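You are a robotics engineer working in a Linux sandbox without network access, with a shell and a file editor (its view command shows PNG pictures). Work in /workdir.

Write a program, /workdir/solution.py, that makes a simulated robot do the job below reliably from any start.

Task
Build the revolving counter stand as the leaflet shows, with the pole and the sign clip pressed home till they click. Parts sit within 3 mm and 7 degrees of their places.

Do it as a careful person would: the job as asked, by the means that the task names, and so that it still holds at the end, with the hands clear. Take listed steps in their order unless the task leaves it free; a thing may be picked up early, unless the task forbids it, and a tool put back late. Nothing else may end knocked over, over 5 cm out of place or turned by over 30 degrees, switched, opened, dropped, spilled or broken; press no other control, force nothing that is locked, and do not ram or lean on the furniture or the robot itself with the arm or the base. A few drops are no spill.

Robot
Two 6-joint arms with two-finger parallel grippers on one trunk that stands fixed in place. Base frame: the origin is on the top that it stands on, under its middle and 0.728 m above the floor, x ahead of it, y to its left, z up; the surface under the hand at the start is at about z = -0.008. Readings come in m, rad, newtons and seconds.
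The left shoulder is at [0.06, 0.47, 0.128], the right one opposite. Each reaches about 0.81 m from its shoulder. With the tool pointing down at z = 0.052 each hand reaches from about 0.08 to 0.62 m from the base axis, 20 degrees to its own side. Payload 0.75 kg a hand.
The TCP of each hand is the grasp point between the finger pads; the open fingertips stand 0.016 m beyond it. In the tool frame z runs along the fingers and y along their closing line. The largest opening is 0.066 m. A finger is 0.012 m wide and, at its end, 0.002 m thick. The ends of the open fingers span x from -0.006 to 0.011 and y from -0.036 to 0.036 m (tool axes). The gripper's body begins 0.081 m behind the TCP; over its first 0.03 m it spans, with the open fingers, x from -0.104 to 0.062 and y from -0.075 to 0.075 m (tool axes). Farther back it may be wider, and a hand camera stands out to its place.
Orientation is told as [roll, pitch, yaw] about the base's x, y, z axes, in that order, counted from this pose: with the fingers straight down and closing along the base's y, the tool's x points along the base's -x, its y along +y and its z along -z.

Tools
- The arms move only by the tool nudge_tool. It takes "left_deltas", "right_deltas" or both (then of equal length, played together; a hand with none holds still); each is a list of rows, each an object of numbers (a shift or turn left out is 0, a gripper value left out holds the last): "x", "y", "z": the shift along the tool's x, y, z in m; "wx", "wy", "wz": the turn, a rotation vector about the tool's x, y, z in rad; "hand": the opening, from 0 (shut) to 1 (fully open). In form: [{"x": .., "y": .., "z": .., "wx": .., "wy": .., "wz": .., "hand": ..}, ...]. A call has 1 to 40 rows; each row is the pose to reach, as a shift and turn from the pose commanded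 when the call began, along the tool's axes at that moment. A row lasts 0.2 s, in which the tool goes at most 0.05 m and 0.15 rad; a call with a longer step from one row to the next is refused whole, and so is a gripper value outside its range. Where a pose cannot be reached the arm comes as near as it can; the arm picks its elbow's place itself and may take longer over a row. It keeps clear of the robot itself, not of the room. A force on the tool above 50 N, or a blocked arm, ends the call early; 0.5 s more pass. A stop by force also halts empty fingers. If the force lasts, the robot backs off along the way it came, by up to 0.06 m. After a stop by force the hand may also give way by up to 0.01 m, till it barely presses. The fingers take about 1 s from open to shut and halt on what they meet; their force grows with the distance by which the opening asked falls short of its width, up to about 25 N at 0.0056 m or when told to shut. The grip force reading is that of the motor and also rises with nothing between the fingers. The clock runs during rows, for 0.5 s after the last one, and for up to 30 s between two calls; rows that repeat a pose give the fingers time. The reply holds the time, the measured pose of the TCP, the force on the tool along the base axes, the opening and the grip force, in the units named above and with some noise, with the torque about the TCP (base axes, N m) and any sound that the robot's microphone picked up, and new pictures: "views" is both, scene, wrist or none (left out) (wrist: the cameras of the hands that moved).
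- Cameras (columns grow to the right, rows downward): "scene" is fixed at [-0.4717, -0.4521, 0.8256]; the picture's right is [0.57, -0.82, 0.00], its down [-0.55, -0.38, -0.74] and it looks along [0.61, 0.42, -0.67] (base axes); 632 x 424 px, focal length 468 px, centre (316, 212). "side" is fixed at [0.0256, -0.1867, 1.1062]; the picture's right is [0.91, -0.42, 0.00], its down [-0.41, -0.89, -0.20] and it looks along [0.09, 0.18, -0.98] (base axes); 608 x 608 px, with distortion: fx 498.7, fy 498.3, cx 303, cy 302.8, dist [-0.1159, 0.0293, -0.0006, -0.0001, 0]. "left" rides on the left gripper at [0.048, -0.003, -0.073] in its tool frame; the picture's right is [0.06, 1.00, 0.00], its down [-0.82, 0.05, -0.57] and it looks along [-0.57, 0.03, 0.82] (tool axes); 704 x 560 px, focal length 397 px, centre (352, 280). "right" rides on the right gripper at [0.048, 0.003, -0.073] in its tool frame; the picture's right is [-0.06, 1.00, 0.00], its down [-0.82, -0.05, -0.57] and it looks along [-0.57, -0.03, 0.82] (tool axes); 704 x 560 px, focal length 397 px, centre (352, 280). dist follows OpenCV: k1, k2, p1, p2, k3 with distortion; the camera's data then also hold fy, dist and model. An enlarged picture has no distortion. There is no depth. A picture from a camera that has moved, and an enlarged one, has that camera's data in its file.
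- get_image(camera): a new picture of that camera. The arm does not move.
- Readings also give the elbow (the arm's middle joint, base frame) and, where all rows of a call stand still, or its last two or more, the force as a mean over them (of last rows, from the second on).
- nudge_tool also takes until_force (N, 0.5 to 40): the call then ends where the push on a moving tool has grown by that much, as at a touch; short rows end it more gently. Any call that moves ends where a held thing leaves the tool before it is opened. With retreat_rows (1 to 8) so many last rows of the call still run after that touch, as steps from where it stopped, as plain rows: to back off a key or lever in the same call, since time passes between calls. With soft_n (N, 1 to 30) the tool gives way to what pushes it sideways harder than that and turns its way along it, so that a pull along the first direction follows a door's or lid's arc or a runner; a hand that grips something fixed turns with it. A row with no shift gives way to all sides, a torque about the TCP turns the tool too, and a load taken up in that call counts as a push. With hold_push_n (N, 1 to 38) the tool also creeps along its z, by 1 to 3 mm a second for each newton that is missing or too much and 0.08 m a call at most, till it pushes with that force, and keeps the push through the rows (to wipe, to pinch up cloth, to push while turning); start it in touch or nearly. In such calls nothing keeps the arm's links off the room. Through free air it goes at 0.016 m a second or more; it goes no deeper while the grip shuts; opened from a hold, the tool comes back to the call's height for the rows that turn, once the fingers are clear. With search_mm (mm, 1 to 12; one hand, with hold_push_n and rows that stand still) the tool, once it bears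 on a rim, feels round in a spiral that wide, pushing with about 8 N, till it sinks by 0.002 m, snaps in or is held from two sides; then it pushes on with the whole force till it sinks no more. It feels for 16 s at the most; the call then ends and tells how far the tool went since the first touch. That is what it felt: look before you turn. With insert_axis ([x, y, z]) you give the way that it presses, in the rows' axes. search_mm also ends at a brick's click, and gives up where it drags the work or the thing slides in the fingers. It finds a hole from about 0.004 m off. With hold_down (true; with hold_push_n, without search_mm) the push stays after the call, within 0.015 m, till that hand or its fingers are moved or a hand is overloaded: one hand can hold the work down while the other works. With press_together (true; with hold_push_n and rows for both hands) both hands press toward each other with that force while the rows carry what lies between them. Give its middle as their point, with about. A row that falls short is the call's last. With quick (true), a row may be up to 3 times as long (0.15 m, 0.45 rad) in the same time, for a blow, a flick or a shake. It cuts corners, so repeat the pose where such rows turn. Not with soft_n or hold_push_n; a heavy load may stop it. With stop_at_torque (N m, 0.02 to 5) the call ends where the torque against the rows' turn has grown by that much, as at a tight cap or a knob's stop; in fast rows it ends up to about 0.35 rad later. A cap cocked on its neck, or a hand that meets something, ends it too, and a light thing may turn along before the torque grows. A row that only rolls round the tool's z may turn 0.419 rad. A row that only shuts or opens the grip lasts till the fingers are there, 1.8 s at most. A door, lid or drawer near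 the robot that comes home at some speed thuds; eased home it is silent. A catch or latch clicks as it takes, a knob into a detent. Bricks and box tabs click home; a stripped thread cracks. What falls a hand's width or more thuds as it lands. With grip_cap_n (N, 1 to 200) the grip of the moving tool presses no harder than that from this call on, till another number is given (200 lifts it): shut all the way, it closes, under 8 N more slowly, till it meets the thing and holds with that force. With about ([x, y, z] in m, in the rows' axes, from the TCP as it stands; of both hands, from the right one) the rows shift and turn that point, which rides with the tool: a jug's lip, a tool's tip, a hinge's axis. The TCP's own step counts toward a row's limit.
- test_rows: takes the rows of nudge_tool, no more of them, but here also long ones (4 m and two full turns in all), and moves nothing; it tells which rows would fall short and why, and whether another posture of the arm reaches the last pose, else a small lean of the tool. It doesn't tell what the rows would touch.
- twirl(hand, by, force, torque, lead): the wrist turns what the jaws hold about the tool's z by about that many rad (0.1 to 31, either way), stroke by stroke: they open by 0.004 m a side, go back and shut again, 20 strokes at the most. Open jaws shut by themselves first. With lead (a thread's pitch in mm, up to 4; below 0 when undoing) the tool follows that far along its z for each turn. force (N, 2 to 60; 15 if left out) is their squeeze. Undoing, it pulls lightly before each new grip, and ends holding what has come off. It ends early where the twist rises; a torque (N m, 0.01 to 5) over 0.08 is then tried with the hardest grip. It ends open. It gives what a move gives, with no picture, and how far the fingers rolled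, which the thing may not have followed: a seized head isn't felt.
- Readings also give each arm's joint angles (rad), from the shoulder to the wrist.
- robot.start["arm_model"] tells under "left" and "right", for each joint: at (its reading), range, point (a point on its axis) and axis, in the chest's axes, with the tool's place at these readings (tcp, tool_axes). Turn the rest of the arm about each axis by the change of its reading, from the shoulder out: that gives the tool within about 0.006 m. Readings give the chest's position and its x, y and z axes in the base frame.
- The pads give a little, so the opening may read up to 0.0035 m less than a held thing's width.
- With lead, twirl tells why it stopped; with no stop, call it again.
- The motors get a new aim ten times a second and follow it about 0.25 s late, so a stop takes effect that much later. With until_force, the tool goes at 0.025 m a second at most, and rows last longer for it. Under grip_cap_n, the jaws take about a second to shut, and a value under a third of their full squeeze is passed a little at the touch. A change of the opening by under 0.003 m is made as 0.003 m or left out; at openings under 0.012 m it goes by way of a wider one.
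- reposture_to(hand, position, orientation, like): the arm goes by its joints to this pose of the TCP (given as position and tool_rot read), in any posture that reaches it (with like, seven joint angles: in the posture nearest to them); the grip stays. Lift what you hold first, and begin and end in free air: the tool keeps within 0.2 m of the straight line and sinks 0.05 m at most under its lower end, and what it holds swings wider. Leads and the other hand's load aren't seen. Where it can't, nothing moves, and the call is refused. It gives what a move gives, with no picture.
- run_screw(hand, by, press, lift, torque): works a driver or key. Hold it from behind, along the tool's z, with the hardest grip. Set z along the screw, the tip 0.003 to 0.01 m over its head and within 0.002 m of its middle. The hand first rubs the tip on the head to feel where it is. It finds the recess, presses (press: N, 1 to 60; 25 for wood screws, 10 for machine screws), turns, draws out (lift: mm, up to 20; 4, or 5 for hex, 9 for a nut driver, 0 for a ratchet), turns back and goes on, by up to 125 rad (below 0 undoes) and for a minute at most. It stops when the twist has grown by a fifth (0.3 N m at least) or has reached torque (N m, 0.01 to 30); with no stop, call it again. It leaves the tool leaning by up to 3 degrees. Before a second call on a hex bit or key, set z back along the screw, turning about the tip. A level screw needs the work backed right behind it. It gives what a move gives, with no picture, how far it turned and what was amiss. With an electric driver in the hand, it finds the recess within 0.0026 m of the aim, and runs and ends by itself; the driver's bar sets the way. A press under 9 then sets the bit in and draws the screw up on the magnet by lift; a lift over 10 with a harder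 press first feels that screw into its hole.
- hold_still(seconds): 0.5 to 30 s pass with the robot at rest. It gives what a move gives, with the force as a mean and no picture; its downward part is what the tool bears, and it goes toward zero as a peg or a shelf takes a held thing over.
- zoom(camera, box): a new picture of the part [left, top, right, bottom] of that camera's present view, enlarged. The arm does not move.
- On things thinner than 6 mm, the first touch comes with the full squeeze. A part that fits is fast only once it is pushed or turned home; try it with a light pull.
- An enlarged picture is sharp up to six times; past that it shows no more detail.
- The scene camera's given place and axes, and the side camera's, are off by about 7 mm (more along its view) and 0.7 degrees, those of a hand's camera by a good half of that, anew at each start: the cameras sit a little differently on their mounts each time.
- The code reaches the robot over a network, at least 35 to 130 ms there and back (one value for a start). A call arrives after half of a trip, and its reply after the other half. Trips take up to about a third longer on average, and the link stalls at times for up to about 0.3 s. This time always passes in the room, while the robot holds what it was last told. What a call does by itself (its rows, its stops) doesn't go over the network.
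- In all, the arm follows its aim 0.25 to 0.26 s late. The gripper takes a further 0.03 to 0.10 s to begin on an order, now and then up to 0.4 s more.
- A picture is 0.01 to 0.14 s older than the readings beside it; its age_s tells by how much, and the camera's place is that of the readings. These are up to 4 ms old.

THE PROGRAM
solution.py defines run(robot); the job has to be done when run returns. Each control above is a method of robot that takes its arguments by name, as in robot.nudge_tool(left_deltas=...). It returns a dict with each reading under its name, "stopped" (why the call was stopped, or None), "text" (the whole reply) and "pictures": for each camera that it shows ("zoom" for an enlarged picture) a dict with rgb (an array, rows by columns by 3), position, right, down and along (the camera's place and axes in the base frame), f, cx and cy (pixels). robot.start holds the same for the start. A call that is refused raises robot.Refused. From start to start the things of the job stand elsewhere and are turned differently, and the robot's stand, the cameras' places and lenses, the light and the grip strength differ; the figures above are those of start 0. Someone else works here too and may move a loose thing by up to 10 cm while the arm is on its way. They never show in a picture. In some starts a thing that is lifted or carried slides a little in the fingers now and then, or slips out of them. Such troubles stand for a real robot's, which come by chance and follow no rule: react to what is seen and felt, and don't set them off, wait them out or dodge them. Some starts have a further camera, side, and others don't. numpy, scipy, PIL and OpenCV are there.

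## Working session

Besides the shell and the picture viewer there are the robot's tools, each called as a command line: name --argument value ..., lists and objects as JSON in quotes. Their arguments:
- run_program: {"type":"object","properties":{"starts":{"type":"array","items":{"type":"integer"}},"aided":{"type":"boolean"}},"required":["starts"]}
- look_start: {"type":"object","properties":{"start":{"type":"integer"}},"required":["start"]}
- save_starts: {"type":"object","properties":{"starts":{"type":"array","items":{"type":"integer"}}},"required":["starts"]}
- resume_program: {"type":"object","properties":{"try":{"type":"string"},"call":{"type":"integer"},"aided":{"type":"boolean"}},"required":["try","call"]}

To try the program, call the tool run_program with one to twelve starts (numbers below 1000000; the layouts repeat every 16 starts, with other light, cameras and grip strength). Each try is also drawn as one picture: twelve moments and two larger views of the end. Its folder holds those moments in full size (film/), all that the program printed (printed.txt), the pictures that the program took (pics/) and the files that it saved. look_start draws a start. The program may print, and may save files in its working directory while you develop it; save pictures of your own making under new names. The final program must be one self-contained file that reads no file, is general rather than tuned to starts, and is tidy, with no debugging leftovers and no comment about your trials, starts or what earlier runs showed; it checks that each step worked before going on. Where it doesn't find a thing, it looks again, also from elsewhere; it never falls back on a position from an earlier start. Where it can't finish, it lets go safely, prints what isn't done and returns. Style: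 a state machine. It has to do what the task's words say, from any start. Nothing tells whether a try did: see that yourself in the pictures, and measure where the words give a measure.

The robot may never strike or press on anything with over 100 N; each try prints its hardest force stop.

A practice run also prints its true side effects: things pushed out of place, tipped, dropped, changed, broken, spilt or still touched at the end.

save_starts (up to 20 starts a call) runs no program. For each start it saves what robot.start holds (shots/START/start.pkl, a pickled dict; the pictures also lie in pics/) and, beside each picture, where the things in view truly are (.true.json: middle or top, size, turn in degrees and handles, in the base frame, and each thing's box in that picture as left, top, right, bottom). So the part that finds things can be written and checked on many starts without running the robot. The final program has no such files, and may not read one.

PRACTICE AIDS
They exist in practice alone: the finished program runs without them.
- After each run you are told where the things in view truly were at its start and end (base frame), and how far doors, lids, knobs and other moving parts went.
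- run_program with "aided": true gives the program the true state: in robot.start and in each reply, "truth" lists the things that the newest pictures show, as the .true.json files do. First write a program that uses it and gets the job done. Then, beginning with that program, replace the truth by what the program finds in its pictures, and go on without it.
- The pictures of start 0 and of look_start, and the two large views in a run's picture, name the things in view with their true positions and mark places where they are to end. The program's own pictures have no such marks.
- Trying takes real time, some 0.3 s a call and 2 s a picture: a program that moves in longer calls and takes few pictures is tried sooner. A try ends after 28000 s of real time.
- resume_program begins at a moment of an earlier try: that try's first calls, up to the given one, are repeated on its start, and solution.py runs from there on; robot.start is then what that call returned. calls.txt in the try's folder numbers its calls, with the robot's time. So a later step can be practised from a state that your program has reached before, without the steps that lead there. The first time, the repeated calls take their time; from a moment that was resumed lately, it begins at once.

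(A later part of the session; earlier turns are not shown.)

```bash
cd /workdir/dev && cat src/s65_scene.py
```

```text
# ---------------------------------------------------------------- the scene: looking, finding, obstacles

ORIGIN = np.eye(4)
MAST = [bar((0.005, 0, 0.05), (-0.22, 0, 0.8), 0.027), lump(ORIGIN, (0, 0, 0.06), (0.02, 0.02, 0.03), 0.018),
        lump(ORIGIN, (0, 0, 0.01), (0.025, 0.025, 0.012), 0.028), lump(ORIGIN, (0, 0, 0.04), (0.01, 0.01, 0), 0.04)]
ARM_BASE = (((-0.05, 0, -0.13), (0.16, 0.105, 0.004), 0.002), ((-0.04, 0, -0.105), (0.08, 0.04, 0.012), 0.028),
            ((0, 0, -0.104), (0.035, 0.035, 0.02), 0.072), ((0, 0, -0.02), (0, 0, 0), 0.048))
UNSEEN_HEIGHT = 0.285
LEAFLET_WIDTH, LEAFLET_LENGTH, LEAFLET_LEAN = 0.42, 0.297, 26 * DEG


def rest(height, lean=0.0, wobble=(0.1, 0.1)):
    """A way to rest: the pose over the table, and by how many degrees it may lean about the two level axes."""
    return frame(rot(EY * lean * DEG), EZ * height * MM), wobble


RESTS = {FOOT: [rest(0)], BLOCK: [rest(0)], RING: [rest(0)], HUB: [rest(0)], CLIP: [rest(0)],
         HOOK: [rest(25, 3, (0.7, 1))], CARD: [rest(5, 0, (2.5, 0.2))]}
HOLDERS = {HOOK: ((-19, -24, -25), (19, 24, -0.5)), CARD: ((-64, -14, -5), (64, 14, 12))}


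class Scene:
    """The arms, the cameras and the things, as far as they are known."""

    def __init__(self, link):
        self.belief = Belief()
        self.arms = [Arm(link, side, self.belief) for side in ("left", "right")]
        self.table = Node(self.belief, None, None, upright((0, 0, -0.005)), spread((0, 0, 6), 0))
        self.things, self.holders, self.leaflet, self.paper = [], {}, [], []
        for arm in self.arms:
            self.sight_fingers(arm, arm.camera.lens)

    def known(self):
        return [thing for thing in self.things if not any(node.lost for node in thing.lineage())]

    def of(self, kind):
        return [thing for thing in self.known() if thing.kind is kind]

    def other(self, arm):
        return self.arms[arm is self.arms[0]]

    # obstacles

    def space(self, arm, opening, skip=(), sink=0.0, coming=()):
        """What the arm and its load must keep clear of, with coming postures of the other arm; sink lowers the table."""
        obstacles, scale = MAST + self.leaflet, self.belief.scale
        for each in self.arms:
            obstacles += [lump(upright(each.chain.shoulder), *part) for part in ARM_BASE]
        other = self.other(arm)
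        for posture in (other.posture, *coming):
            (_, elbow, wrist, _), tool = other.chain.links(posture), other.chain.pose(posture)
            obstacles += [bar(other.chain.shoulder, elbow, 0.05), bar(elbow, wrist, 0.045),
                          lump(tool, (0, 0, -0.16), (0, 0, 0.04), 0.045),
                          lump(tool, (-0.021, 0, -0.105), (0.07, 0.06, 0.012), 0.016),
                          lump(tool, (0, 0, -0.036), (0.008, other.opening / 2 + 0.012, 0.04), 0.014)]
        for thing in self.things:
            if thing not in skip and thing.parent is not arm:
                obstacles += [lump(thing.pose, centre * scale, half * scale, radius)
                              for centre, half, radius in thing.kind.bulk]
        for owner, pose in self.holders.items():
            if owner not in skip:
                low, high = np.array(HOLDERS[owner.kind]) * MM * scale
                obstacles.append(lump(pose, (low + high) / 2, (high - low) / 2, 0.0))
        balls = hand_balls(opening)
        if arm.held and arm.held not in skip:
            balls = np.vstack([balls, load_balls(arm.held.kind, arm.held.local, scale)])
        return Space(arm.chain, balls, obstacles, self.table.pose[2, 3] - sink if self.leaflet else UNSEEN_HEIGHT)

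    def hands(self, camera):
        """The grippers as solids in the camera's frame."""
        return [solid for arm in self.arms
                for solid in moved_solids(finger_shape(arm.opening).screens, inv(camera.pose) @ arm.pose)]

    def screens(self, camera, pose, kind, thing=None):
        """The solids that may hide a thing at this pose in the camera's frame."""
        scale, back, solids = self.belief.scale, inv(camera.pose), self.hands(camera)
        spot = apply(pose, kind.mark * scale)
        for other in self.known():
            centre = apply(back @ other.pose, other.kind.mark * scale)
            nearest = spot * np.clip(centre @ spot / (spot @ spot), 0, 1)
            if other is not thing and np.linalg.norm(centre - nearest) < 0.6 * (kind.size + other.kind.size):
                solids += [(normals, offsets + 0.7 * MM)
                           for normals, offsets in moved_solids(other.kind.shape.solids, back @ other.pose, scale)]
        holders = [(back @ place, *HOLDERS[owner.kind]) for owner, place in self.holders.items()]
        if thing is None and kind in HOLDERS and (camera.pose @ pose)[2, 2] > 0.9:
            holders.append((pose, *HOLDERS[kind]))
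        for place, low, high in holders:
            holder = Shape()
            holder.block(low, high)
            solids += moved_solids(holder.solids, place, scale)
        return solids

    # looking at what is known

    def sight_fingers(self, arm, view):
        guess, slope = self.belief.expected(arm, arm.camera, 1.0)
        cov = slope @ self.belief.cov @ slope.T + spread(0.3, 0.1)
        fit = locate(view, finger_shape(arm.opening), guess, 1.0, cov)
        if fit.share > 0.6:
            self.belief.update(arm, arm.camera, fit)

    def absorb(self, camera, view, thing, least):
        """Fit a thing in one picture and learn from a fit that is good enough; returns its merit and if it was."""
        belief = self.belief
        guess, slope = belief.expected(thing, camera, belief.scale)
        fit = locate(view, thing.kind.shape, guess, belief.scale, slope @ belief.cov @ slope.T + spread(0.3, 0.2),
                     self.screens(camera, guess, thing.kind, thing))
        if fit.count < 20:
            return None, False
        surprise = belief.surprise(thing, camera, fit)
        good = fit.share > least and surprise < 4.5
        if good:
            belief.update(thing, camera, fit)
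        return fit.share - min(0.025 * max(surprise - 2, 0) ** 2, 0.3), good

    def sight(self, views, thing, stirs=(0, 1, 3), least=0.5, elsewhere=()):
        """Fit a thing in pictures of one moment, given with their cameras; tells whether it was seen.

        It is also tried as stirred by so many times its slack, and at other poses on its parent. These count only
        where they fit clearly better, taking all the pictures together.
        """
        belief, start, trials = self.belief, self.belief.save(), []
        for local, stir in [(None, stir) for stir in stirs] + [(local, 4) for local in elsewhere]:
            if local is not None and max(trial[0] for trial in trials) > 0.68:
                break
            belief.restore(start)
            if local is None:
                for node in thing.lineage():
                    node.loosen(stir)
                for camera, _ in views if thing.parent not in self.arms else ():
                    camera.parent.loosen(1.5 * min(stir, 3))
            else:
                thing.local = local
                thing.loosen(stir)
            merits, goods = zip(*(self.absorb(camera, view, thing, least) for camera, view in views))
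            shown = [merit for merit in merits if merit is not None]
            handicap = 0.025 * min(stir, 4) + 0.025 * (local is not None)
            trials.append(((sum(shown) + least * merits.count(None)) / len(views) - handicap,
                           any(goods) and max(shown) - handicap > least, belief.save()))
            if any(goods) and min(shown) > 0.78:
                break
        _, seen, state = max(trials, key=lambda trial: trial[0])
        belief.restore(state if seen else start)
        self.note_holders()
        return seen

    def note_holders(self):
        for owner in self.known():
            if owner.kind in HOLDERS and owner.parent is self.table and owner.local[2, 2] > 0.9:
                self.holders[owner] = upright(owner.pose[:3, 3], heading(owner.pose[:3, 0]))

    def look(self, camera, things, **options):
        """Take one picture of the things; returns those that were seen in it."""
        views = [(camera, camera.picture())]
        return [thing for thing in things if self.sight(views, thing, **options)]

    # finding what is not known

    def patches(self, camera, view):
        """Maps of the picture: what lies open on the table near the hand, bare table, and the fit of each paint."""
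        pixels = np.stack(np.meshgrid(*(np.arange(2, size, 4) for size in view.size)), -1)
        rays, eye = view.ray(pixels).reshape(-1, 3), camera.pose
        rays *= np.minimum((self.table.pose[2, 3] - eye[2, 3]) / np.minimum(rays @ eye[2, :3], -1e-6), 2)[:, None]
        spots = apply(eye, rays)
        clear = ~hidden(rays, np.zeros(3), self.hands(camera))
        near = clear & (spots[:, 0] > -0.14) & (np.linalg.norm(rays, axis=1) < 0.62)
        middle = clear & (np.abs(spots[:, 0] - 0.16) < 0.18) & (np.abs(spots[:, 1]) < 0.36)
        clear, near, middle = (cv2.resize(mask.reshape(pixels.shape[:2]).astype(np.uint8), tuple(view.size),
                                          interpolation=cv2.INTER_NEAREST) > 0 for mask in (clear, near, middle))
        level = np.log(view.smooth + 8)
        hue = level[..., [0, 2]] - level[..., 1:2]
        green = middle & (hue.max(2) < 0.03) & (np.abs(hue.mean(2) + 0.22) < 0.16) & (level[..., 1] > 4.2)
        hue -= np.median(hue[green], 0) if green.any() else -0.2
        bare = (np.linalg.norm(hue, axis=2) < 0.07) & clear
        sums = cv2.GaussianBlur(np.dstack([level[::4, ::4, 1], np.ones(bare[::4, ::4].shape)]) * bare[::4, ::4, None],
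                                (0, 0), 9)
        shine = level[..., 1] - cv2.resize((sums[..., 0] + 5e-4) / (sums[..., 1] + 1e-4), tuple(view.size))
        paints = colour_fit(view.smooth)
        grey = ramp(hue.mean(2), 0.04, 0.1) * ramp(-np.abs(hue - 0.18).max(2), -0.3, -0.22)
        paints[..., WHITE] = grey * ramp(shine + hue.mean(2), 0.1, 0.35)
        paints[..., DARK] = grey * ramp(-shine, 0.05, 0.45)
        paints[..., PLAIN] = grey * ramp(shine, -0.5, -0.2)
        paints[..., YELLOW] = ramp(-hue[..., 1], 0.3, 0.6) * ramp(hue[..., 0], 0.05, 0.15)
        return clear, near, bare, paints

    def guesses(self, eye, view, kind, pixels):
        """The poses, best first, in which the kind's edges fit a patch of its colour."""
        scale, ranked = self.belief.scale, []
        ray = eye[:3, :3] @ view.ray(pixels.mean(0))
        shrink = maps = None
        for lie, wobble in RESTS[kind]:
            period = kind.period if abs(lie[2, 2]) > 0.9 else 2 * np.pi
            for yaw in np.arange(0, period + 1e-6, 12 * DEG if kind.size > 0.08 else 18 * DEG):
                pose = upright(self.table.pose[:3, 3], yaw) @ frame(lie[:3, :3], lie[:3, 3] * scale)
                mark = apply(pose, kind.mark * scale)
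                depth = (mark[2] - eye[2, 3]) / min(ray[2], -1e-6)
                span = kind.size * scale / depth * view.focal
                if not 0.25 * span < np.ptp(pixels, axis=0).max() < 2.2 * span:
                    continue
                pose = shifted(pose, eye[:3, 3] + ray * depth - mark)
                trace = Trace(view, kind.shape, inv(eye) @ pose, scale)
                if len(trace.index) < 20:
                    continue
                if maps is None:
                    shrink = max(1.0, span / 36)
                    maps = edge_maps(view, shrink)
                shifts = np.stack(np.meshgrid(np.arange(-7, 8), np.arange(-7, 8)), -1).reshape(-1, 1, 2) * shrink
                chosen = np.unique(np.linspace(0, len(trace.index) - 1, 100).astype(int))
                scores = overlay_score(trace, chosen, trace.pixels[chosen] + shifts, maps, shrink)
                moved = eye[:3, :3] @ view.ray(pixels.mean(0) + shifts[np.argmax(scores), 0])
                pose = shifted(pose, moved * depth * ray[2] / moved[2] - ray * depth)
                ranked.append((scores.max(), pose, wobble))
        return sorted(ranked, key=lambda entry: -entry[0])

    def overlap(self, view, kind, fit, patch, bare):
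        """How much of a patch the fitted shape spans, times how little bare table shows where the shape should be."""
        outline = Trace(view, kind.shape, fit.pose, fit.scale).pixels
        hull = cv2.convexHull(outline.round().astype(np.int32))
        span = cv2.polylines(cv2.fillConvexPoly(np.zeros(patch.shape, np.uint8), hull, 1), [hull], True, 1, 5) > 0
        pixels = np.argwhere(span)[::1 + span.sum() // 2000, ::-1]
        inside = pixels[hidden(view.ray(pixels), np.zeros(3), moved_solids(kind.shape.solids, fit.pose, fit.scale))]
        return span[patch].mean() * (1 - bare[inside[:, 1], inside[:, 0]].sum() / (len(inside) + 1))

    def detect(self, camera, view, maps, kind):
        """Look for things of a kind that rest on the table; returns (fit, pose, wobble), best first."""
        eye, found = camera.pose, []
        clear, near, bare, paints = maps
        brink = cv2.erode(np.uint8(clear), np.ones((5, 5), np.uint8), borderValue=0) == 0
        paint = paints[..., kind.paint]
        for strictness in (0.3, 0.7):
            _, labels, stats, _ = cv2.connectedComponentsWithStats(np.uint8((paint > strictness) & clear))
            for label in 1 + np.flatnonzero(stats[1:, 4] > 60):
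                patch = labels == label
                if near[patch].mean() < 0.9 or brink[patch].mean() > 0.01:
                    continue
                if np.percentile(paint[patch], 80) < 0.7 or any(entry[1][patch].mean() > 0.5 for entry in found):
                    continue
                for score, pose, wobble in self.guesses(eye, view, kind, np.argwhere(patch)[:, ::-1])[:2]:
                    if score < 0.25 or self.crowded(pose, kind):
                        continue
                    guess = inv(eye) @ pose
                    cov = turned_spread(spread(40 * kind.size, (*np.add(wobble, 0.7), 6)), guess[:3, :3])
                    cov[3:, 3:] += self.belief.doubt(self.table, camera)[3:, 3:]
                    cov[:3, :3] += np.outer(guess[:3, 3], guess[:3, 3]) * (self.belief.cov[0, 0] + 0.02 ** 2)
                    fit = locate(view, kind.shape, guess, self.belief.scale, cov, self.screens(camera, guess, kind))
                    if fit.share > (0.8 if kind is HOOK else 0.7) and fit.count > 0.55 * fit.unhidden:
                        merit = fit.share * self.overlap(view, kind, fit, patch, bare)
                        if merit > 0.55:
                            found.append((merit, patch, fit, pose, wobble))
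        return [entry[2:] for entry in sorted(found, key=lambda entry: -entry[0])]

    def resting(self, pose, kind, wobble):
        """The berth of a thing that rests on the table at about this pose."""
        turns = kind.period > 0 or abs(pose[2, 2]) < 0.9
        lift = 3 if kind is BLOCK else 1.5 if max(wobble) > 0.1 else 0.15
        axes = rot(EZ * heading(pose[:3, 0]))
        return Berth(self.table, inv(self.table.pose) @ pose,
                     turned_spread(spread((50, 50, lift), (*wobble, 10 * turns)), axes),
                     turned_spread(spread((2, 2, 0.1 * lift), (wobble[0] / 3, wobble[1] / 3, 3 * turns)), axes))

    def crowded(self, pose, kind):
        offsets = [apply(thing.pose, thing.kind.mark) - apply(pose, kind.mark) for thing in self.known()]
        return any(np.linalg.norm(offset * [1, 1, 0.4]) < 0.028 for offset in offsets)

    def admit(self, camera, view, kind, fit, berth):
        """Take a find for a thing that was lost, or else for a new one. A block counts only with the pole in it."""
        thing = next((each for each in self.things if each.kind is kind and each.lost), None)
        if not thing:
            thing = Node(self.belief, kind, *berth)
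            self.things.append(thing)
            if kind is BLOCK:
                self.things.append(Node(self.belief, POLE, thing, upright(EZ * 5 * MM),
                                        spread((1, 1, 3), (0.7, 0.7, 0)), spread(0.5, (0.3, 0.3, 0))))
        thing.attach(*berth)
        thing.lost = self.belief.surprise(thing, camera, fit) > (6 if kind is CARD else 4.5)
        if not thing.lost:
            self.belief.update(thing, camera, fit)
            thing.lost = not all(self.sight([(camera, view)], each) for each in self.things if each.parent is thing)
            self.note_holders()

    def take_stock(self, camera, counts):
        """Sight the things in a wide picture, and look on the table for what is missing of the counts per kind."""
        view = camera.picture()
        for thing in sorted(self.things, key=lambda each: -each.kind.size):
            if thing.lost != (thing.parent is self.table) and np.linalg.norm(gap(thing.pose, camera.pose)[:3]) < 0.58:
                thing.lost &= not self.sight([(camera, view)], thing, (0.5,), 0.7 if thing.lost else 0.6)
        maps = self.patches(camera, view)
        for kind, count in counts.items():
            for fit, pose, wobble in self.detect(camera, view, maps, kind) if len(self.of(kind)) < count else []:
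                if len(self.of(kind)) < count and not self.crowded(pose, kind):
                    self.admit(camera, view, kind, fit, self.resting(pose, kind, wobble))
        if not self.leaflet:
            clear, _, bare, paints = maps
            self.paper.append((view, inv(camera.pose), clear * (paints[..., PLAIN] - bare)))

    def place_leaflet(self):
        """Find the leaning board of the leaflet: paper just inside its edges, bare table just outside."""
        along, up = np.linspace(-0.47, 0.47, 16), np.linspace(0.05, 0.6, 6)
        rim = np.array([(u, 0, 0, 1) for u in along] + [(s / 2, v, -s, 0) for s in (-1, 1) for v in up])
        random = np.random.default_rng(3)
        tries = random.uniform([0.2, -0.55, -0.7, 1], [0.6, 0.2, 0.7, 1], (12000, 4))
        for band in (0.025, 0.018, 0.012, 0.008, 0.005):
            scores = np.zeros(len(tries))
            for side in (1, -1):
                across = rim[:, 0] * LEAFLET_WIDTH * tries[:, 3:] + side * band * rim[:, 2]
                rise = rim[:, 1] * LEAFLET_LENGTH + side * band * rim[:, 3]
                back = np.where(rise > 0, rise * np.sin(LEAFLET_LEAN), rise)
                cos, sin = np.cos(tries[:, 2:3]), np.sin(tries[:, 2:3])
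                height = self.table.pose[2, 3] + np.maximum(rise, 0) * np.cos(LEAFLET_LEAN)
                points = np.stack(np.broadcast_arrays(tries[:, :1] + back * cos - across * sin,
                                                      tries[:, 1:2] + back * sin + across * cos, height), -1)
                for view, camera, paper in self.paper:
                    pixels = view.project(apply(camera, points))
                    columns, rows = np.moveaxis(np.clip(pixels, 0, view.size - 1).astype(int), -1, 0)
                    scores += side * np.sum(paper[rows, columns] * view.holds(pixels), 1)
            best = tries[np.argsort(-scores)[:40]]
            tries = np.repeat(best, 60, 0) + random.standard_normal((2400, 4)) * band * [0.5, 1, 3, 2]
            tries[:, 3] = np.clip(tries[:, 3], 0.9, 1.1)
        x, y, yaw, size = best[:10].mean(0)
        board = upright((x, y, self.table.pose[2, 3]), yaw) @ frame(rot(EY * LEAFLET_LEAN))
        half = np.array([0.1, LEAFLET_WIDTH * size / 2 + 0.01, LEAFLET_LENGTH * size / 2 + 0.005])
        self.leaflet = [lump(board, half * [1, 0, 1], half, 0.004)]
```

```bash
cd /workdir/dev && sed -n 1,290p src/s70_job.py
```

```text
# ---------------------------------------------------------------- the job

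COUNTS = {FOOT: 1, HUB: 1, RING: 1, HOOK: 4, CLIP: 1, CARD: 1, BLOCK: 1}
STEPS = (POLE, RING, HUB, HOOK, HOOK, HOOK, HOOK, CLIP, CARD)
OVERVIEWS = ((0.21, 75, 0, -14), (0.27, 80, 0, 0), (0.29, 55, -55, 0), (0.30, 60, 85, 0), (0.33, 75, 0, 16))
FURTHER_VIEWS = ((0.23, 95, 0, -24), (0.23, 45, 0, -24), (0.34, 90, -40, -8), (0.36, 62, 0, -14), (0.26, 30, 40, -5),
                 (0.36, 75, 60, -10), (0.40, 72, -70, 0))
ROUGH = gauge(np.eye(3), 1.2, 1.5)
PATIENCE = 10
DETOUR = 9.0


def cheapest(options):
    return min(options, key=lambda option: option[0])


class Job:
    """The state machine: each state is a method that does one thing, checks it and returns the next state."""

    def __init__(self, robot):
        self.link = Link(robot)
        self.scene, self.random = Scene(self.link), np.random.default_rng(2)
        self.fitted, self.views, self.tried, self.setbacks, self.searches = [], [], [], 0, 0
        self.arm = self.part = self.method = self.grip = self.base = self.berth = None
        self.origin = self.clear = self.offset = self.cameras = self.unchecked = None

    def run(self):
        state = self.rise
        while state:
            try:
                state = state()
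            except (Setback, np.linalg.LinAlgError) as setback:
                print("Setback:", setback)
                self.setbacks += 1
                state = (self.recover if self.setbacks < PATIENCE else
                         self.give_up if self.setbacks < PATIENCE + 3 else None)
        undone = [kind.name for kind in STEPS[len(self.fitted):]]
        print("Not fitted: " + ", ".join(undone) if undone else "The stand is built.")

    @property
    def scale(self):
        return self.scene.belief.scale

    # moving about

    def go(self, arm, tool, opening=None):
        space = self.scene.space(arm, max(arm.opening, opening or 0))
        arm.travel(space.route(arm.posture, arm.reach([tool])[0], self.random), opening)

    def overview(self, arm, radius, bearing, swing, tilt):
        """A tool pose high over the table; the angles count in degrees toward the robot's middle."""
        inward = -np.sign(arm.chain.shoulder[1]) * DEG
        position = arm.chain.shoulder * [1, 1, 0] + radius * flat(bearing * inward) + EZ * (UNSEEN_HEIGHT + 0.055)
        return frame(tool_axes((bearing + swing) * inward, tilt * DEG), position)

    def park(self, arm):
        tool = self.overview(arm, 0.2, 50, 0, 0)
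        if np.abs(gap(tool, arm.pose) * [4, 4, 4, 1, 1, 1]).max() > 0.15:
            self.go(arm, tool, None if arm.held else FULL_OPENING)

    def hovering(self, tool):
        """Where the hand looks from before it goes to a grip, and where it withdraws to."""
        return shifted(tool, tool[:3, :3] @ self.method.hover + EZ * 0.012)

    # planning

    def awkwardness(self, arm, space, poses, margin=0.0):
        """A cost of going through tool poses; endless where one is out of reach or too near to something."""
        postures = arm.chain.solve_path(poses)
        slack = arm.chain.slack(postures, arm.terms[0])
        clearance = space.clearance(postures).min() - margin if slack > 0.02 else -1
        if clearance < 0:
            return np.inf
        return 0.3 * (postures[0][3] ** 2 + postures[0][5] ** 2) + 0.25 / slack + 0.01 / (clearance + 0.003)

    def detour(self):
        """What it costs to set the part down on the way and grip it anew."""
        return DETOUR if self.part.kind in (RING, HUB, CLIP) else np.inf

    def grips(self, arm):
        """All grips on the part, cheapest first, with what it costs to put it in so or else to set it down between."""
        options = []
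        for grip in self.method.grips(self.scale):
            placing = min(self.choose_seat(arm, inv(grip.pose), grip.opening)[0], self.detour())
            for turn in symmetries(self.part.kind):
                pose = upright((0, 0, 0), turn) @ grip.pose
                failures = sum(np.allclose(pose[:3, :3], other.pose[:3, :3], atol=0.1) for other in self.tried)
                options.append((grip.cost + failures + placing, grip._replace(pose=pose)))
        return sorted(options, key=lambda option: option[0])

    def choose_grip(self, arm, grips, pose):
        """The cost and the least awkward of the grips on the part at a pose."""
        skip, best = self.part.lineage() + (self.fitted if self.part.parent is self.base else []), (np.inf, None)
        for cost, grip in grips:
            if cost < best[0]:
                tool, space = pose @ grip.pose, self.scene.space(arm, grip.opening, skip, 0.015)
                cost += self.awkwardness(arm, space, [self.hovering(tool), tool], -0.0015 * self.setbacks)
                best = cheapest([best, (cost, grip)])
        return best

    def choose_spot(self):
        """The cost and the berth of a free spot on the table from which the held part can be gripped anew."""
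        scene, arm, part = self.scene, self.arm, self.part
        space, spots = scene.space(arm, self.grip.opening, sink=0.025), []
        for _, (lie, wobble) in product(range(500), RESTS[part.kind][part.kind in HOLDERS:]):
            x, y, yaw = self.random.uniform([0.02, -0.3, -np.pi], [0.34, 0.3, np.pi])
            pose = scene.table.pose @ upright((x, y, 0), yaw) @ frame(lie[:3, :3], lie[:3, 3] * self.scale)
            tool = pose @ inv(part.local)
            cost = self.awkwardness(arm, space, [shifted(tool, EZ * 0.04), tool, self.hovering(tool)], 0.01)
            if cost < np.inf:
                spots.append((cost, pose, wobble))
        grips = [(each, self.grips(each)) for each in scene.arms]
        return cheapest([(cost + min(self.choose_grip(*choice, pose)[0] for choice in grips),
                          scene.resting(pose, part.kind, wobble)) for cost, pose, wobble in spots[:60]] + [(np.inf, None)])

    def facing(self, arm):
        """The heading from the stand to an arm."""
        return heading(arm.chain.shoulder - self.base.pose[:3, 3])

    def hooks(self):
        return [thing for thing in self.fitted if thing.kind is HOOK]

    def free_pockets(self):
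        taken = [heading(hook.local[:3, 0]) for hook in self.hooks()]
        return [turn for turn in symmetries(HUB) if all(abs(wrap(turn - other)) > 0.7 for other in taken)]

    def hub_turn(self):
        """The least turn of the hub that makes a free pocket face the arm; forward where that is as good."""
        yaw = heading(self.base.pose[:3, 0])
        return min((wrap(self.facing(self.arm) - yaw - turn) for turn in self.free_pockets()),
                   key=lambda angle: abs(angle - 0.5))

    def choose_seat(self, arm, local, opening):
        """The cost and berth of the best seat for the part, held so; hub and clip are lined up for what follows."""
        scene, kind, base = self.scene, self.part.kind, self.base.pose
        turns = self.free_pockets() if kind is HOOK else symmetries(kind)
        if kind in (HUB, CLIP):
            line = self.facing(scene.arms[1])
            if kind is CLIP:
                line += wrap(heading(scene.of(HUB)[0].pose[:3, 0]) - line, HUB.period)
            turns = turns + line - heading(base[:3, 0])
        space, options = scene.space(arm, opening, self.base.lineage() + self.fitted + [self.part]), []
        slack = self.method.play / 9 + spread(0, (0, 0, 3 if kind is HUB else 0))
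        for turn in turns:
            seat = upright((0, 0, 0), turn) @ upright(self.method.seat * self.scale)
            tool = base @ seat @ inv(local)
            path = [shifted(tool, EZ * (self.travel() + 0.03)), tool, self.hovering(tool)]
            options.append((self.awkwardness(arm, space, path), Berth(self.base, seat, self.method.play, slack)))
        return cheapest(options)

    def pushing(self, hook, tilt):
        """Tool poses in which the shut fingers come down behind a fitted hook, push the hub round by it and rise."""
        angle, start, radius = self.hub_turn(), heading(hook.pose[:3, 0]), 0.075 * self.scale
        behind, axes = np.sign(angle) / radius, tool_axes(self.facing(self.arm) + np.pi, tilt)
        bearings = np.linspace(start - 0.024 * behind, start + angle - 0.01 * behind, 3 + int(abs(angle) / 0.11))
        path = [(bearings[0], 0.06)] + [(bearing, 0) for bearing in bearings]
        path += [(bearings[-1] - 0.008 * behind, back) for back in (0.003, 0.02, 0.04, 0.06)]
        centre = apply(self.base.pose, EZ * HUB_HEIGHT * MM * self.scale) - axes @ FINGERTIP
        return [frame(axes, centre + radius * flat(bearing) - back * axes[:, 2]) for bearing, back in path]

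    def stand_by(self):
        """Bring the free hand to where its camera sees the held part and its seat from the side."""
        arm, target = self.scene.other(self.arm), self.mouth() + EZ * 0.015
        coming = self.arm.reach([self.aim(0)[0], self.hovering(self.aim(0)[0])], self.arm.posture)
        space, options = self.scene.space(arm, FULL_OPENING, coming=coming), []
        for bearing in np.arange(0, 360, 12) * DEG:
            aside = abs(flat(bearing) @ self.arm.pose[:3, 1])
            for slope, distance in product(np.array([20, 35, 50]) * DEG, (0.21, 0.26, 0.32) if aside > 0.55 else ()):
                axes = tool_axes(bearing, 65 * DEG - slope)
                eye = target - distance * (flat(bearing) * np.cos(slope) - EZ * np.sin(slope))
                tool = frame(axes, eye - axes @ arm.camera.local[:3, 3])
                options.append((self.awkwardness(arm, space, [tool], 0.03) + 8 * distance + slope - 2 * aside, tool))
        cost, tool = cheapest(options)
        self.cameras = [self.arm.camera]
        if cost < np.inf:
            self.go(arm, tool, FULL_OPENING)
            self.cameras.append(arm.camera)

    # the held part and its seat

    def tip(self):
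        """Where the part's leading point is."""
        return apply(self.part.pose, self.method.tip * self.scale)

    def travel(self):
        return self.method.travel * self.scale

    def place(self):
        """The pose in which the part is to be let go."""
        return self.berth.parent.pose @ self.berth.local

    def mouth(self):
        """Where the part's leading point enters its base."""
        return apply(self.place(), self.method.tip * self.scale + EZ * self.travel())

    def height(self):
        """How high the part's leading point stands over its place."""
        return (self.tip() - apply(self.place(), self.method.tip * self.scale)) @ self.berth.parent.pose[:3, 2]

    def aim(self, height):
        """The tool pose that holds the part so high over its place, the part's tip on the tool, and the tolerances."""
        place = shifted(self.place(), self.berth.parent.pose[:3, 2] * height)
        return (place @ upright(self.offset) @ inv(self.part.local),
                apply(self.part.local, self.method.tip * self.scale),
                gauge(place[:3, :3], self.method.shift, self.method.turn))

    def hold(self):
        """Take the part to ride with the tool, squared and centred by the fingers."""
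        arm, part, pivot = self.arm, self.part, self.grip.pivot
        local = inv(arm.pose) @ part.pose
        normal = local[:3, :3] @ self.grip.pose[:3, 1]
        if part.kind.period == 0:
            normal = unit(EY - local[:3, 2] * local[1, 2])
        local = frame(turn_onto(normal, EY), pivot) @ shifted(local, -pivot)
        local[1, 3] -= apply(local @ self.grip.pose, pivot)[1]
        lever, free = local[:3, 3] - pivot, np.diag([1, 0, 1, 0, 1, 0])
        doubt = free @ carried_spread(self.scene.belief.doubt(part, arm), -lever) @ free
        part.attach(arm, local, carried_spread(doubt + spread((0.7, 0.2, 0.7), (0.4, 0.6, 0.5)), lever),
                    carried_spread(spread((1, 0.1, 1), (0.3, 2, 0.3)), lever))
        arm.held = part

    def sight_part(self, views):
        """Look for the held part, also as it would lie had it slid or turned between the fingers."""
        part, pivot = self.part, self.grip.pivot
        if part.kind is CARD and len(views) == 1:
            return self.scene.sight(views, part, stirs=(0,), least=0.4)
        around = [rot(EY * k * np.pi / 3) @ EZ for k in range(6)]
        slides = ([part.local[:3, 2] * slide for slide in range(14, -72, -14)] if part.kind is POLE else
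                  [np.zeros(3)] + [way * slide for slide in ((15, 30) if part.kind is CARD else (15,)) for way in around])
        poses = [frame(rot(EY * turn * DEG), pivot + slide * MM) @ shifted(part.local, -pivot)
                 for slide, turn in product(slides, (0,) if part.kind is POLE else (0, 24, -24, 48, -48))]
        return self.scene.sight(views, part, elsewhere=poses)

    def holding(self):
        return self.arm.opening > 0.25 * self.grip.width

    def mind_part(self):
        name, camera = self.part.kind.name, self.arm.camera
        if not self.holding():
            raise Setback(f"the {name} has left the fingers")
        if not self.sight_part([(camera, camera.picture())]):
            raise Setback(f"the {name} is not seen in the hand")

    def close_ups(self):
        return [(camera, camera.picture(self.mouth())) for camera in self.cameras]

    def sight_stand(self, views, stirs=(0, 1, 3)):
        """Sight what of the stand is near the mouth, from the top down; tells whether any of it was seen."""
        near = [thing for thing in self.fitted[::-1] if thing.kind is not HOOK
                and np.linalg.norm(apply(thing.pose, thing.kind.mark) - self.mouth()) < 0.09]
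        seen = False
        for thing in near if self.base in near else near + [self.base]:
            seen |= self.scene.sight(views, thing, (0,) if seen else stirs, 0.5 if thing is self.base else 0.65)
        return seen

    def watch(self):
        """Look at the held part and at its base together, with each camera that stands by."""
        part, base = self.part, self.base
        part.loosen(0.1)
        for node in base.lineage():
            node.loosen(0.15)
        views = self.close_ups()
        if not (self.sight_stand(views)
                or self.sight_stand([(camera, camera.picture()) for camera in self.cameras], (1, 3, 8))):
            base.lineage()[-1].lost = True
            raise Setback(f"the {base.kind.name} is not where it was")
        if not (self.holding() and self.sight_part(views)):
            self.mind_part()

    def descend(self, height):
        """Lower the part in small steps that press lightly at most; tells whether it got down to the height."""
        stalls = 0
        while self.height() > height and stalls < 3:
            before = self.height()
            self.arm.nudge(*self.aim(max(before - 0.004, height - 0.0015)), push=2.5 * stalls, free=False)
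            stalls = stalls + 1 if before - self.height() < 0.0012 else 0
        return self.height() <= height

    def look_at_part(self):
        """Look at the part from near by, before it is gripped."""
        part = self.part
        if part not in self.scene.look(self.arm.camera, part.lineage()[::-1]):
            part.lost = True
            raise Setback(f"the {part.kind.name} is not where it was")

    # the states: looking over the table

    def rise(self):
```

```bash
cd /workdir/dev && sed -n 291,561p src/s70_job.py
```

```text
        for arm in self.scene.arms:
            raised = arm.posture
            while arm.chain.pose(raised)[2, 3] < UNSEEN_HEIGHT + 0.055:
                raised[1] -= 0.02
            arm.travel([raised])
        self.views = [(arm, view) for arm in self.scene.arms[::-1] for view in OVERVIEWS]
        return self.scan

    def scan(self):
        scene = self.scene
        arm, view = self.views.pop(0)
        self.park(scene.other(arm))
        self.go(arm, self.overview(arm, *view), FULL_OPENING)
        scene.take_stock(arm.camera, COUNTS)
        if scene.leaflet and not self.missing():
            self.views = []
        return self.choose

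    def missing(self):
        """A kind of thing that is not found, if any; after the first search only the next step's needs count."""
        needed = (FOOT,) + (STEPS[:len(self.fitted) + 1] if self.searches > 1 else STEPS)
        return next((kind for kind in needed if len(self.scene.of(kind)) < needed.count(kind)), None)

    def find(self):
        scene, kind = self.scene, self.missing()
        self.searches += 1
        if self.searches > PATIENCE:
            print(f"The {kind.name} is not to be found.")
            return self.give_up
        arms = scene.arms[::-1] if kind in RIGHT_HANDED else scene.arms
        self.views = [(arm, view) for views in (OVERVIEWS, FURTHER_VIEWS) for arm in arms if not arm.held
                      for view in views]
        return self.scan

    def choose(self):
        scene = self.scene
        if self.unchecked:
            return self.check
        if len(self.fitted) == len(STEPS) or self.setbacks >= PATIENCE:
            return self.finish
        if self.views:
            return self.scan
        if not scene.leaflet:
            scene.place_leaflet()
        if self.missing():
            return self.find
        if self.arm and self.arm.held:
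            self.park(scene.other(self.arm))
            return self.carry
        kind = STEPS[len(self.fitted)]
        self.method, self.base = METHODS[kind], scene.of(METHODS[kind].base)[0]
        self.part = max((thing for thing in scene.of(kind) if thing not in self.fitted),
                        key=lambda each: (each.parent is self.base, each.pose[1, 3]))
        self.arm = scene.arms[kind in RIGHT_HANDED]
        return self.choose_hand

    def choose_hand(self):
        """Choose the grip, with the other hand if the usual one would find it hard."""
        scene, options = self.scene, []
        for arm in (self.arm, scene.other(self.arm)):
            self.park(scene.other(arm))
            options.append((*self.choose_grip(arm, self.grips(arm), self.part.pose), arm))
            easy = options[0][0] < DETOUR
            if self.part.kind is HOOK and self.hooks() and self.part.parent is not self.base:
                if abs(self.hub_turn()) > (30 if easy else 10) * DEG:
                    return self.turn_hub
            if easy:
                break
        cost, grip, arm = cheapest(options)
        if cost == np.inf:
            raise Setback(f"the {self.part.kind.name} is out of reach")
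        self.arm, self.grip = arm, grip
        self.park(scene.other(arm))
        return self.approach

    # the states: fitting one part

    def turn_hub(self):
        """Push a fitted hook round with the shut fingers, till a free pocket faces the arm."""
        scene, arm, hub = self.scene, self.arm, self.base
        space = scene.space(arm, 0.0, self.hooks())
        _, hook, tilt = cheapest([(self.awkwardness(arm, space, self.pushing(hook, tilt)) + 2 * tilt, hook, tilt)
                                  for hook, tilt in product(self.hooks(), np.array([20, 32, 42, 52]) * DEG)])
        self.go(arm, self.pushing(hook, tilt)[0], 0.0)
        scene.look(arm.camera, [hub] + self.hooks())
        angle, path = self.hub_turn(), self.pushing(hook, tilt)
        arm.glide(path[1])
        for stretch in (path[2:-4], path[-4:]):
            arm.follow(arm.reach(stretch, arm.posture))
        hub.local = stepped(hub.local, np.r_[0, 0, 0, EZ * angle])
        hub.loosen(2)
        views = [(arm.camera, arm.camera.picture())]
        turns = [stepped(hub.local, np.r_[0, 0, 0, EZ * turn * DEG]) for turn in (20, -20, 40, -40)]
        if not (scene.sight(views, hub, elsewhere=turns) and scene.sight(views, hook)):
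            raise Setback("the hub has not turned as it should")
        return self.choose

    def approach(self):
        self.tried.append(self.grip)
        self.go(self.arm, self.hovering(self.part.pose @ self.grip.pose), self.grip.opening)
        self.look_at_part()
        return self.grasp

    def grasp(self):
        arm, part = self.arm, self.part
        tool = part.pose @ self.grip.pose
        arm.glide(shifted(tool, tool[:3, :3] @ unit(self.method.hover) * 0.018))
        self.look_at_part()
        tool = part.pose @ self.grip.pose
        arm.glide(tool, 0.007)
        arm.settle(tool, FINGERTIP, ROUGH, 5)
        arm.fingers(0.0)
        if abs(arm.opening + 0.001 - self.grip.width) > min(0.003, 0.45 * self.grip.width):
            raise Setback(f"the fingers missed the {part.kind.name}")
        if part.parent is self.base:
            self.clear = self.mouth()[2] + 0.02
        else:
            self.clear, self.berth = self.tip()[2] + 0.05, None
            self.origin = Berth(part.parent, part.local, 4 * part.slack, part.slack)
        self.hold()
        self.link.clicked = False
        return self.lift

    def lift(self):
        """Draw the part straight up till it is clear of what it stood in."""
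        for _ in range(4):
            rise = self.clear - self.tip()[2]
            if rise < 0.008:
                return self.choose
            self.arm.glide(shifted(self.arm.pose, EZ * rise), 0.008)
            self.mind_part()
        raise Setback(f"the {self.part.kind.name} does not come free")

    def carry(self):
        arm = self.arm
        cost, berth = self.choose_seat(arm, self.part.local, self.grip.opening)
        if cost > self.detour():
            return self.change_grip
        if cost == np.inf:
            raise Setback(f"the place of the {self.part.kind.name} is out of reach")
        self.berth, self.offset = berth, np.zeros(3)
        self.go(arm, self.aim(self.travel() + 0.028)[0])
        self.clear = self.mouth()[2] + 0.025
        self.mind_part()
        self.stand_by()
        self.watch()
        arm.glide(self.aim(self.travel() + 0.008)[0], 0.007)
        return self.enter

    def change_grip(self):
        cost, self.berth = self.choose_spot()
        if cost == np.inf:
            raise Setback(f"there is no room to set the {self.part.kind.name} down")
        return self.set_down

    def set_down(self):
        self.offset, self.clear = np.zeros(3), self.place()[2, 3] + 0.05
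        self.go(self.arm, self.aim(0.04)[0])
        self.sight_part([(self.arm.camera, self.arm.camera.picture())])
        self.arm.settle(*self.aim(0.035))
        self.descend(-0.012)
        return self.release

    def enter(self):
        """Put the part's tip into the mouth; where it meets the rim, try a little aside, in a widening spiral."""
        arm, mouth = self.arm, self.travel()
        self.link.clicked = False
        for attempt in range(10):
            self.watch()
            self.offset = self.method.probe * np.sqrt(max(attempt - 1, 0)) * flat(1.6 + 2.4 * attempt + self.setbacks)
            arm.settle(*self.aim(mouth + 0.003))
            if self.descend(mouth - min(0.01, 0.5 * mouth)):
                return self.lower
            arm.nudge(*self.aim(mouth + 0.005))
        raise Setback(f"the {self.part.kind.name} does not go in")

    def lower(self):
        while self.height() > 0.025:
            before = self.height()
            self.arm.glide(self.aim(before - 0.014)[0], 0.005, free=False)
            if before - self.height() < 0.007:
                break
        self.descend(-0.003 if self.method.clicks else 0.0012)
        if self.link.clicked and self.method.clicks:
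            return self.release
        self.mind_part()
        if self.height() > (0.01 if self.method.clicks else 0.004):
            raise Setback(f"the {self.part.kind.name} is stuck on its way")
        return self.press if self.method.clicks else self.release

    def press(self):
        """Press ever harder till the part clicks."""
        for push in (8, 14, 20, 26, 32, 38, 44, 50):
            try:
                self.arm.nudge(*self.aim(self.height() - 0.002), push=push, free=False)
            except Setback as stop:
                print("While pressing,", stop)
            if self.link.clicked:
                return self.release
        raise Setback(f"the {self.part.kind.name} does not click")

    def release(self):
        arm, part = self.arm, self.part
        arm.send([arm.motors + arm.lag(arm.motors, np.zeros(6))])
        arm.fingers(self.grip.opening)
        part.attach(*self.berth)
        arm.held, self.unchecked = None, part.parent is self.base
        for node in part.lineage()[1:]:
            node.loosen(0.5)
        arm.glide(self.hovering(arm.pose))
        return self.choose

    def check(self):
        """See that the part sits in its place; a part that is not is gripped anew by the states that follow."""
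        scene, part, name = self.scene, self.part, self.part.kind.name
        seat = self.berth.local
        higher = [shifted(seat, EZ * height) for height in np.arange(0.004, self.travel() + 0.003, 0.004)]
        views, self.unchecked = self.close_ups(), False
        self.sight_stand(views)
        seen = scene.sight(views, part, elsewhere=higher)
        if not (self.method.clicks and self.link.clicked):
            part.lost = not seen
            if not seen:
                raise Setback(f"the {name} is not seen in its place")
            if self.method.clicks:
                raise Setback(f"the {name} has not clicked")
            if np.abs(gap(part.local, seat)[:3]).max() > 0.0017 + 0.0003 * self.setbacks:
                raise Setback(f"the {name} does not sit right")
        self.fitted.append(part)
        self.tried, self.setbacks = [], 0
        return self.choose

    # the states: setbacks and the end

    def recover(self):
        """Find out what has become of the part, and get the hand clear."""
        scene, arm, part = self.scene, self.arm, self.part
        if not self.grip or self.views:
            return self.choose if self.views or scene.paper else self.rise
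        if arm.held:
            if self.method.clicks and self.link.clicked:
                return self.release
            if self.holding():
                part.loosen(2)
                return self.lift
            if self.berth and np.linalg.norm((self.tip() - self.mouth())[:2]) < 0.012:
                return self.release
            where, arm.held = part.pose[:3, 3], None
            part.attach(*self.origin)
            part.lost = np.linalg.norm((part.pose[:3, 3] - where)[:2]) > 0.03
        if scene.space(arm, arm.opening).clearance(arm.posture) < 0.012 or arm.pose[2, 3] < 0.05:
            arm.fingers(max(arm.opening, self.grip.opening))
            arm.glide(self.hovering(arm.pose))
        return self.choose

    def give_up(self):
        """Put a held part back where it came from."""
        self.setbacks = max(self.setbacks, PATIENCE)
        if self.arm and self.arm.held:
            self.arm.glide(shifted(self.arm.pose, EZ * max(self.clear - self.tip()[2], 0)))
            self.berth = self.origin
            return self.set_down
        return self.finish

    def finish(self):
        for arm in self.scene.arms:
            self.park(arm)


def run(robot):
    Job(robot).run()
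```

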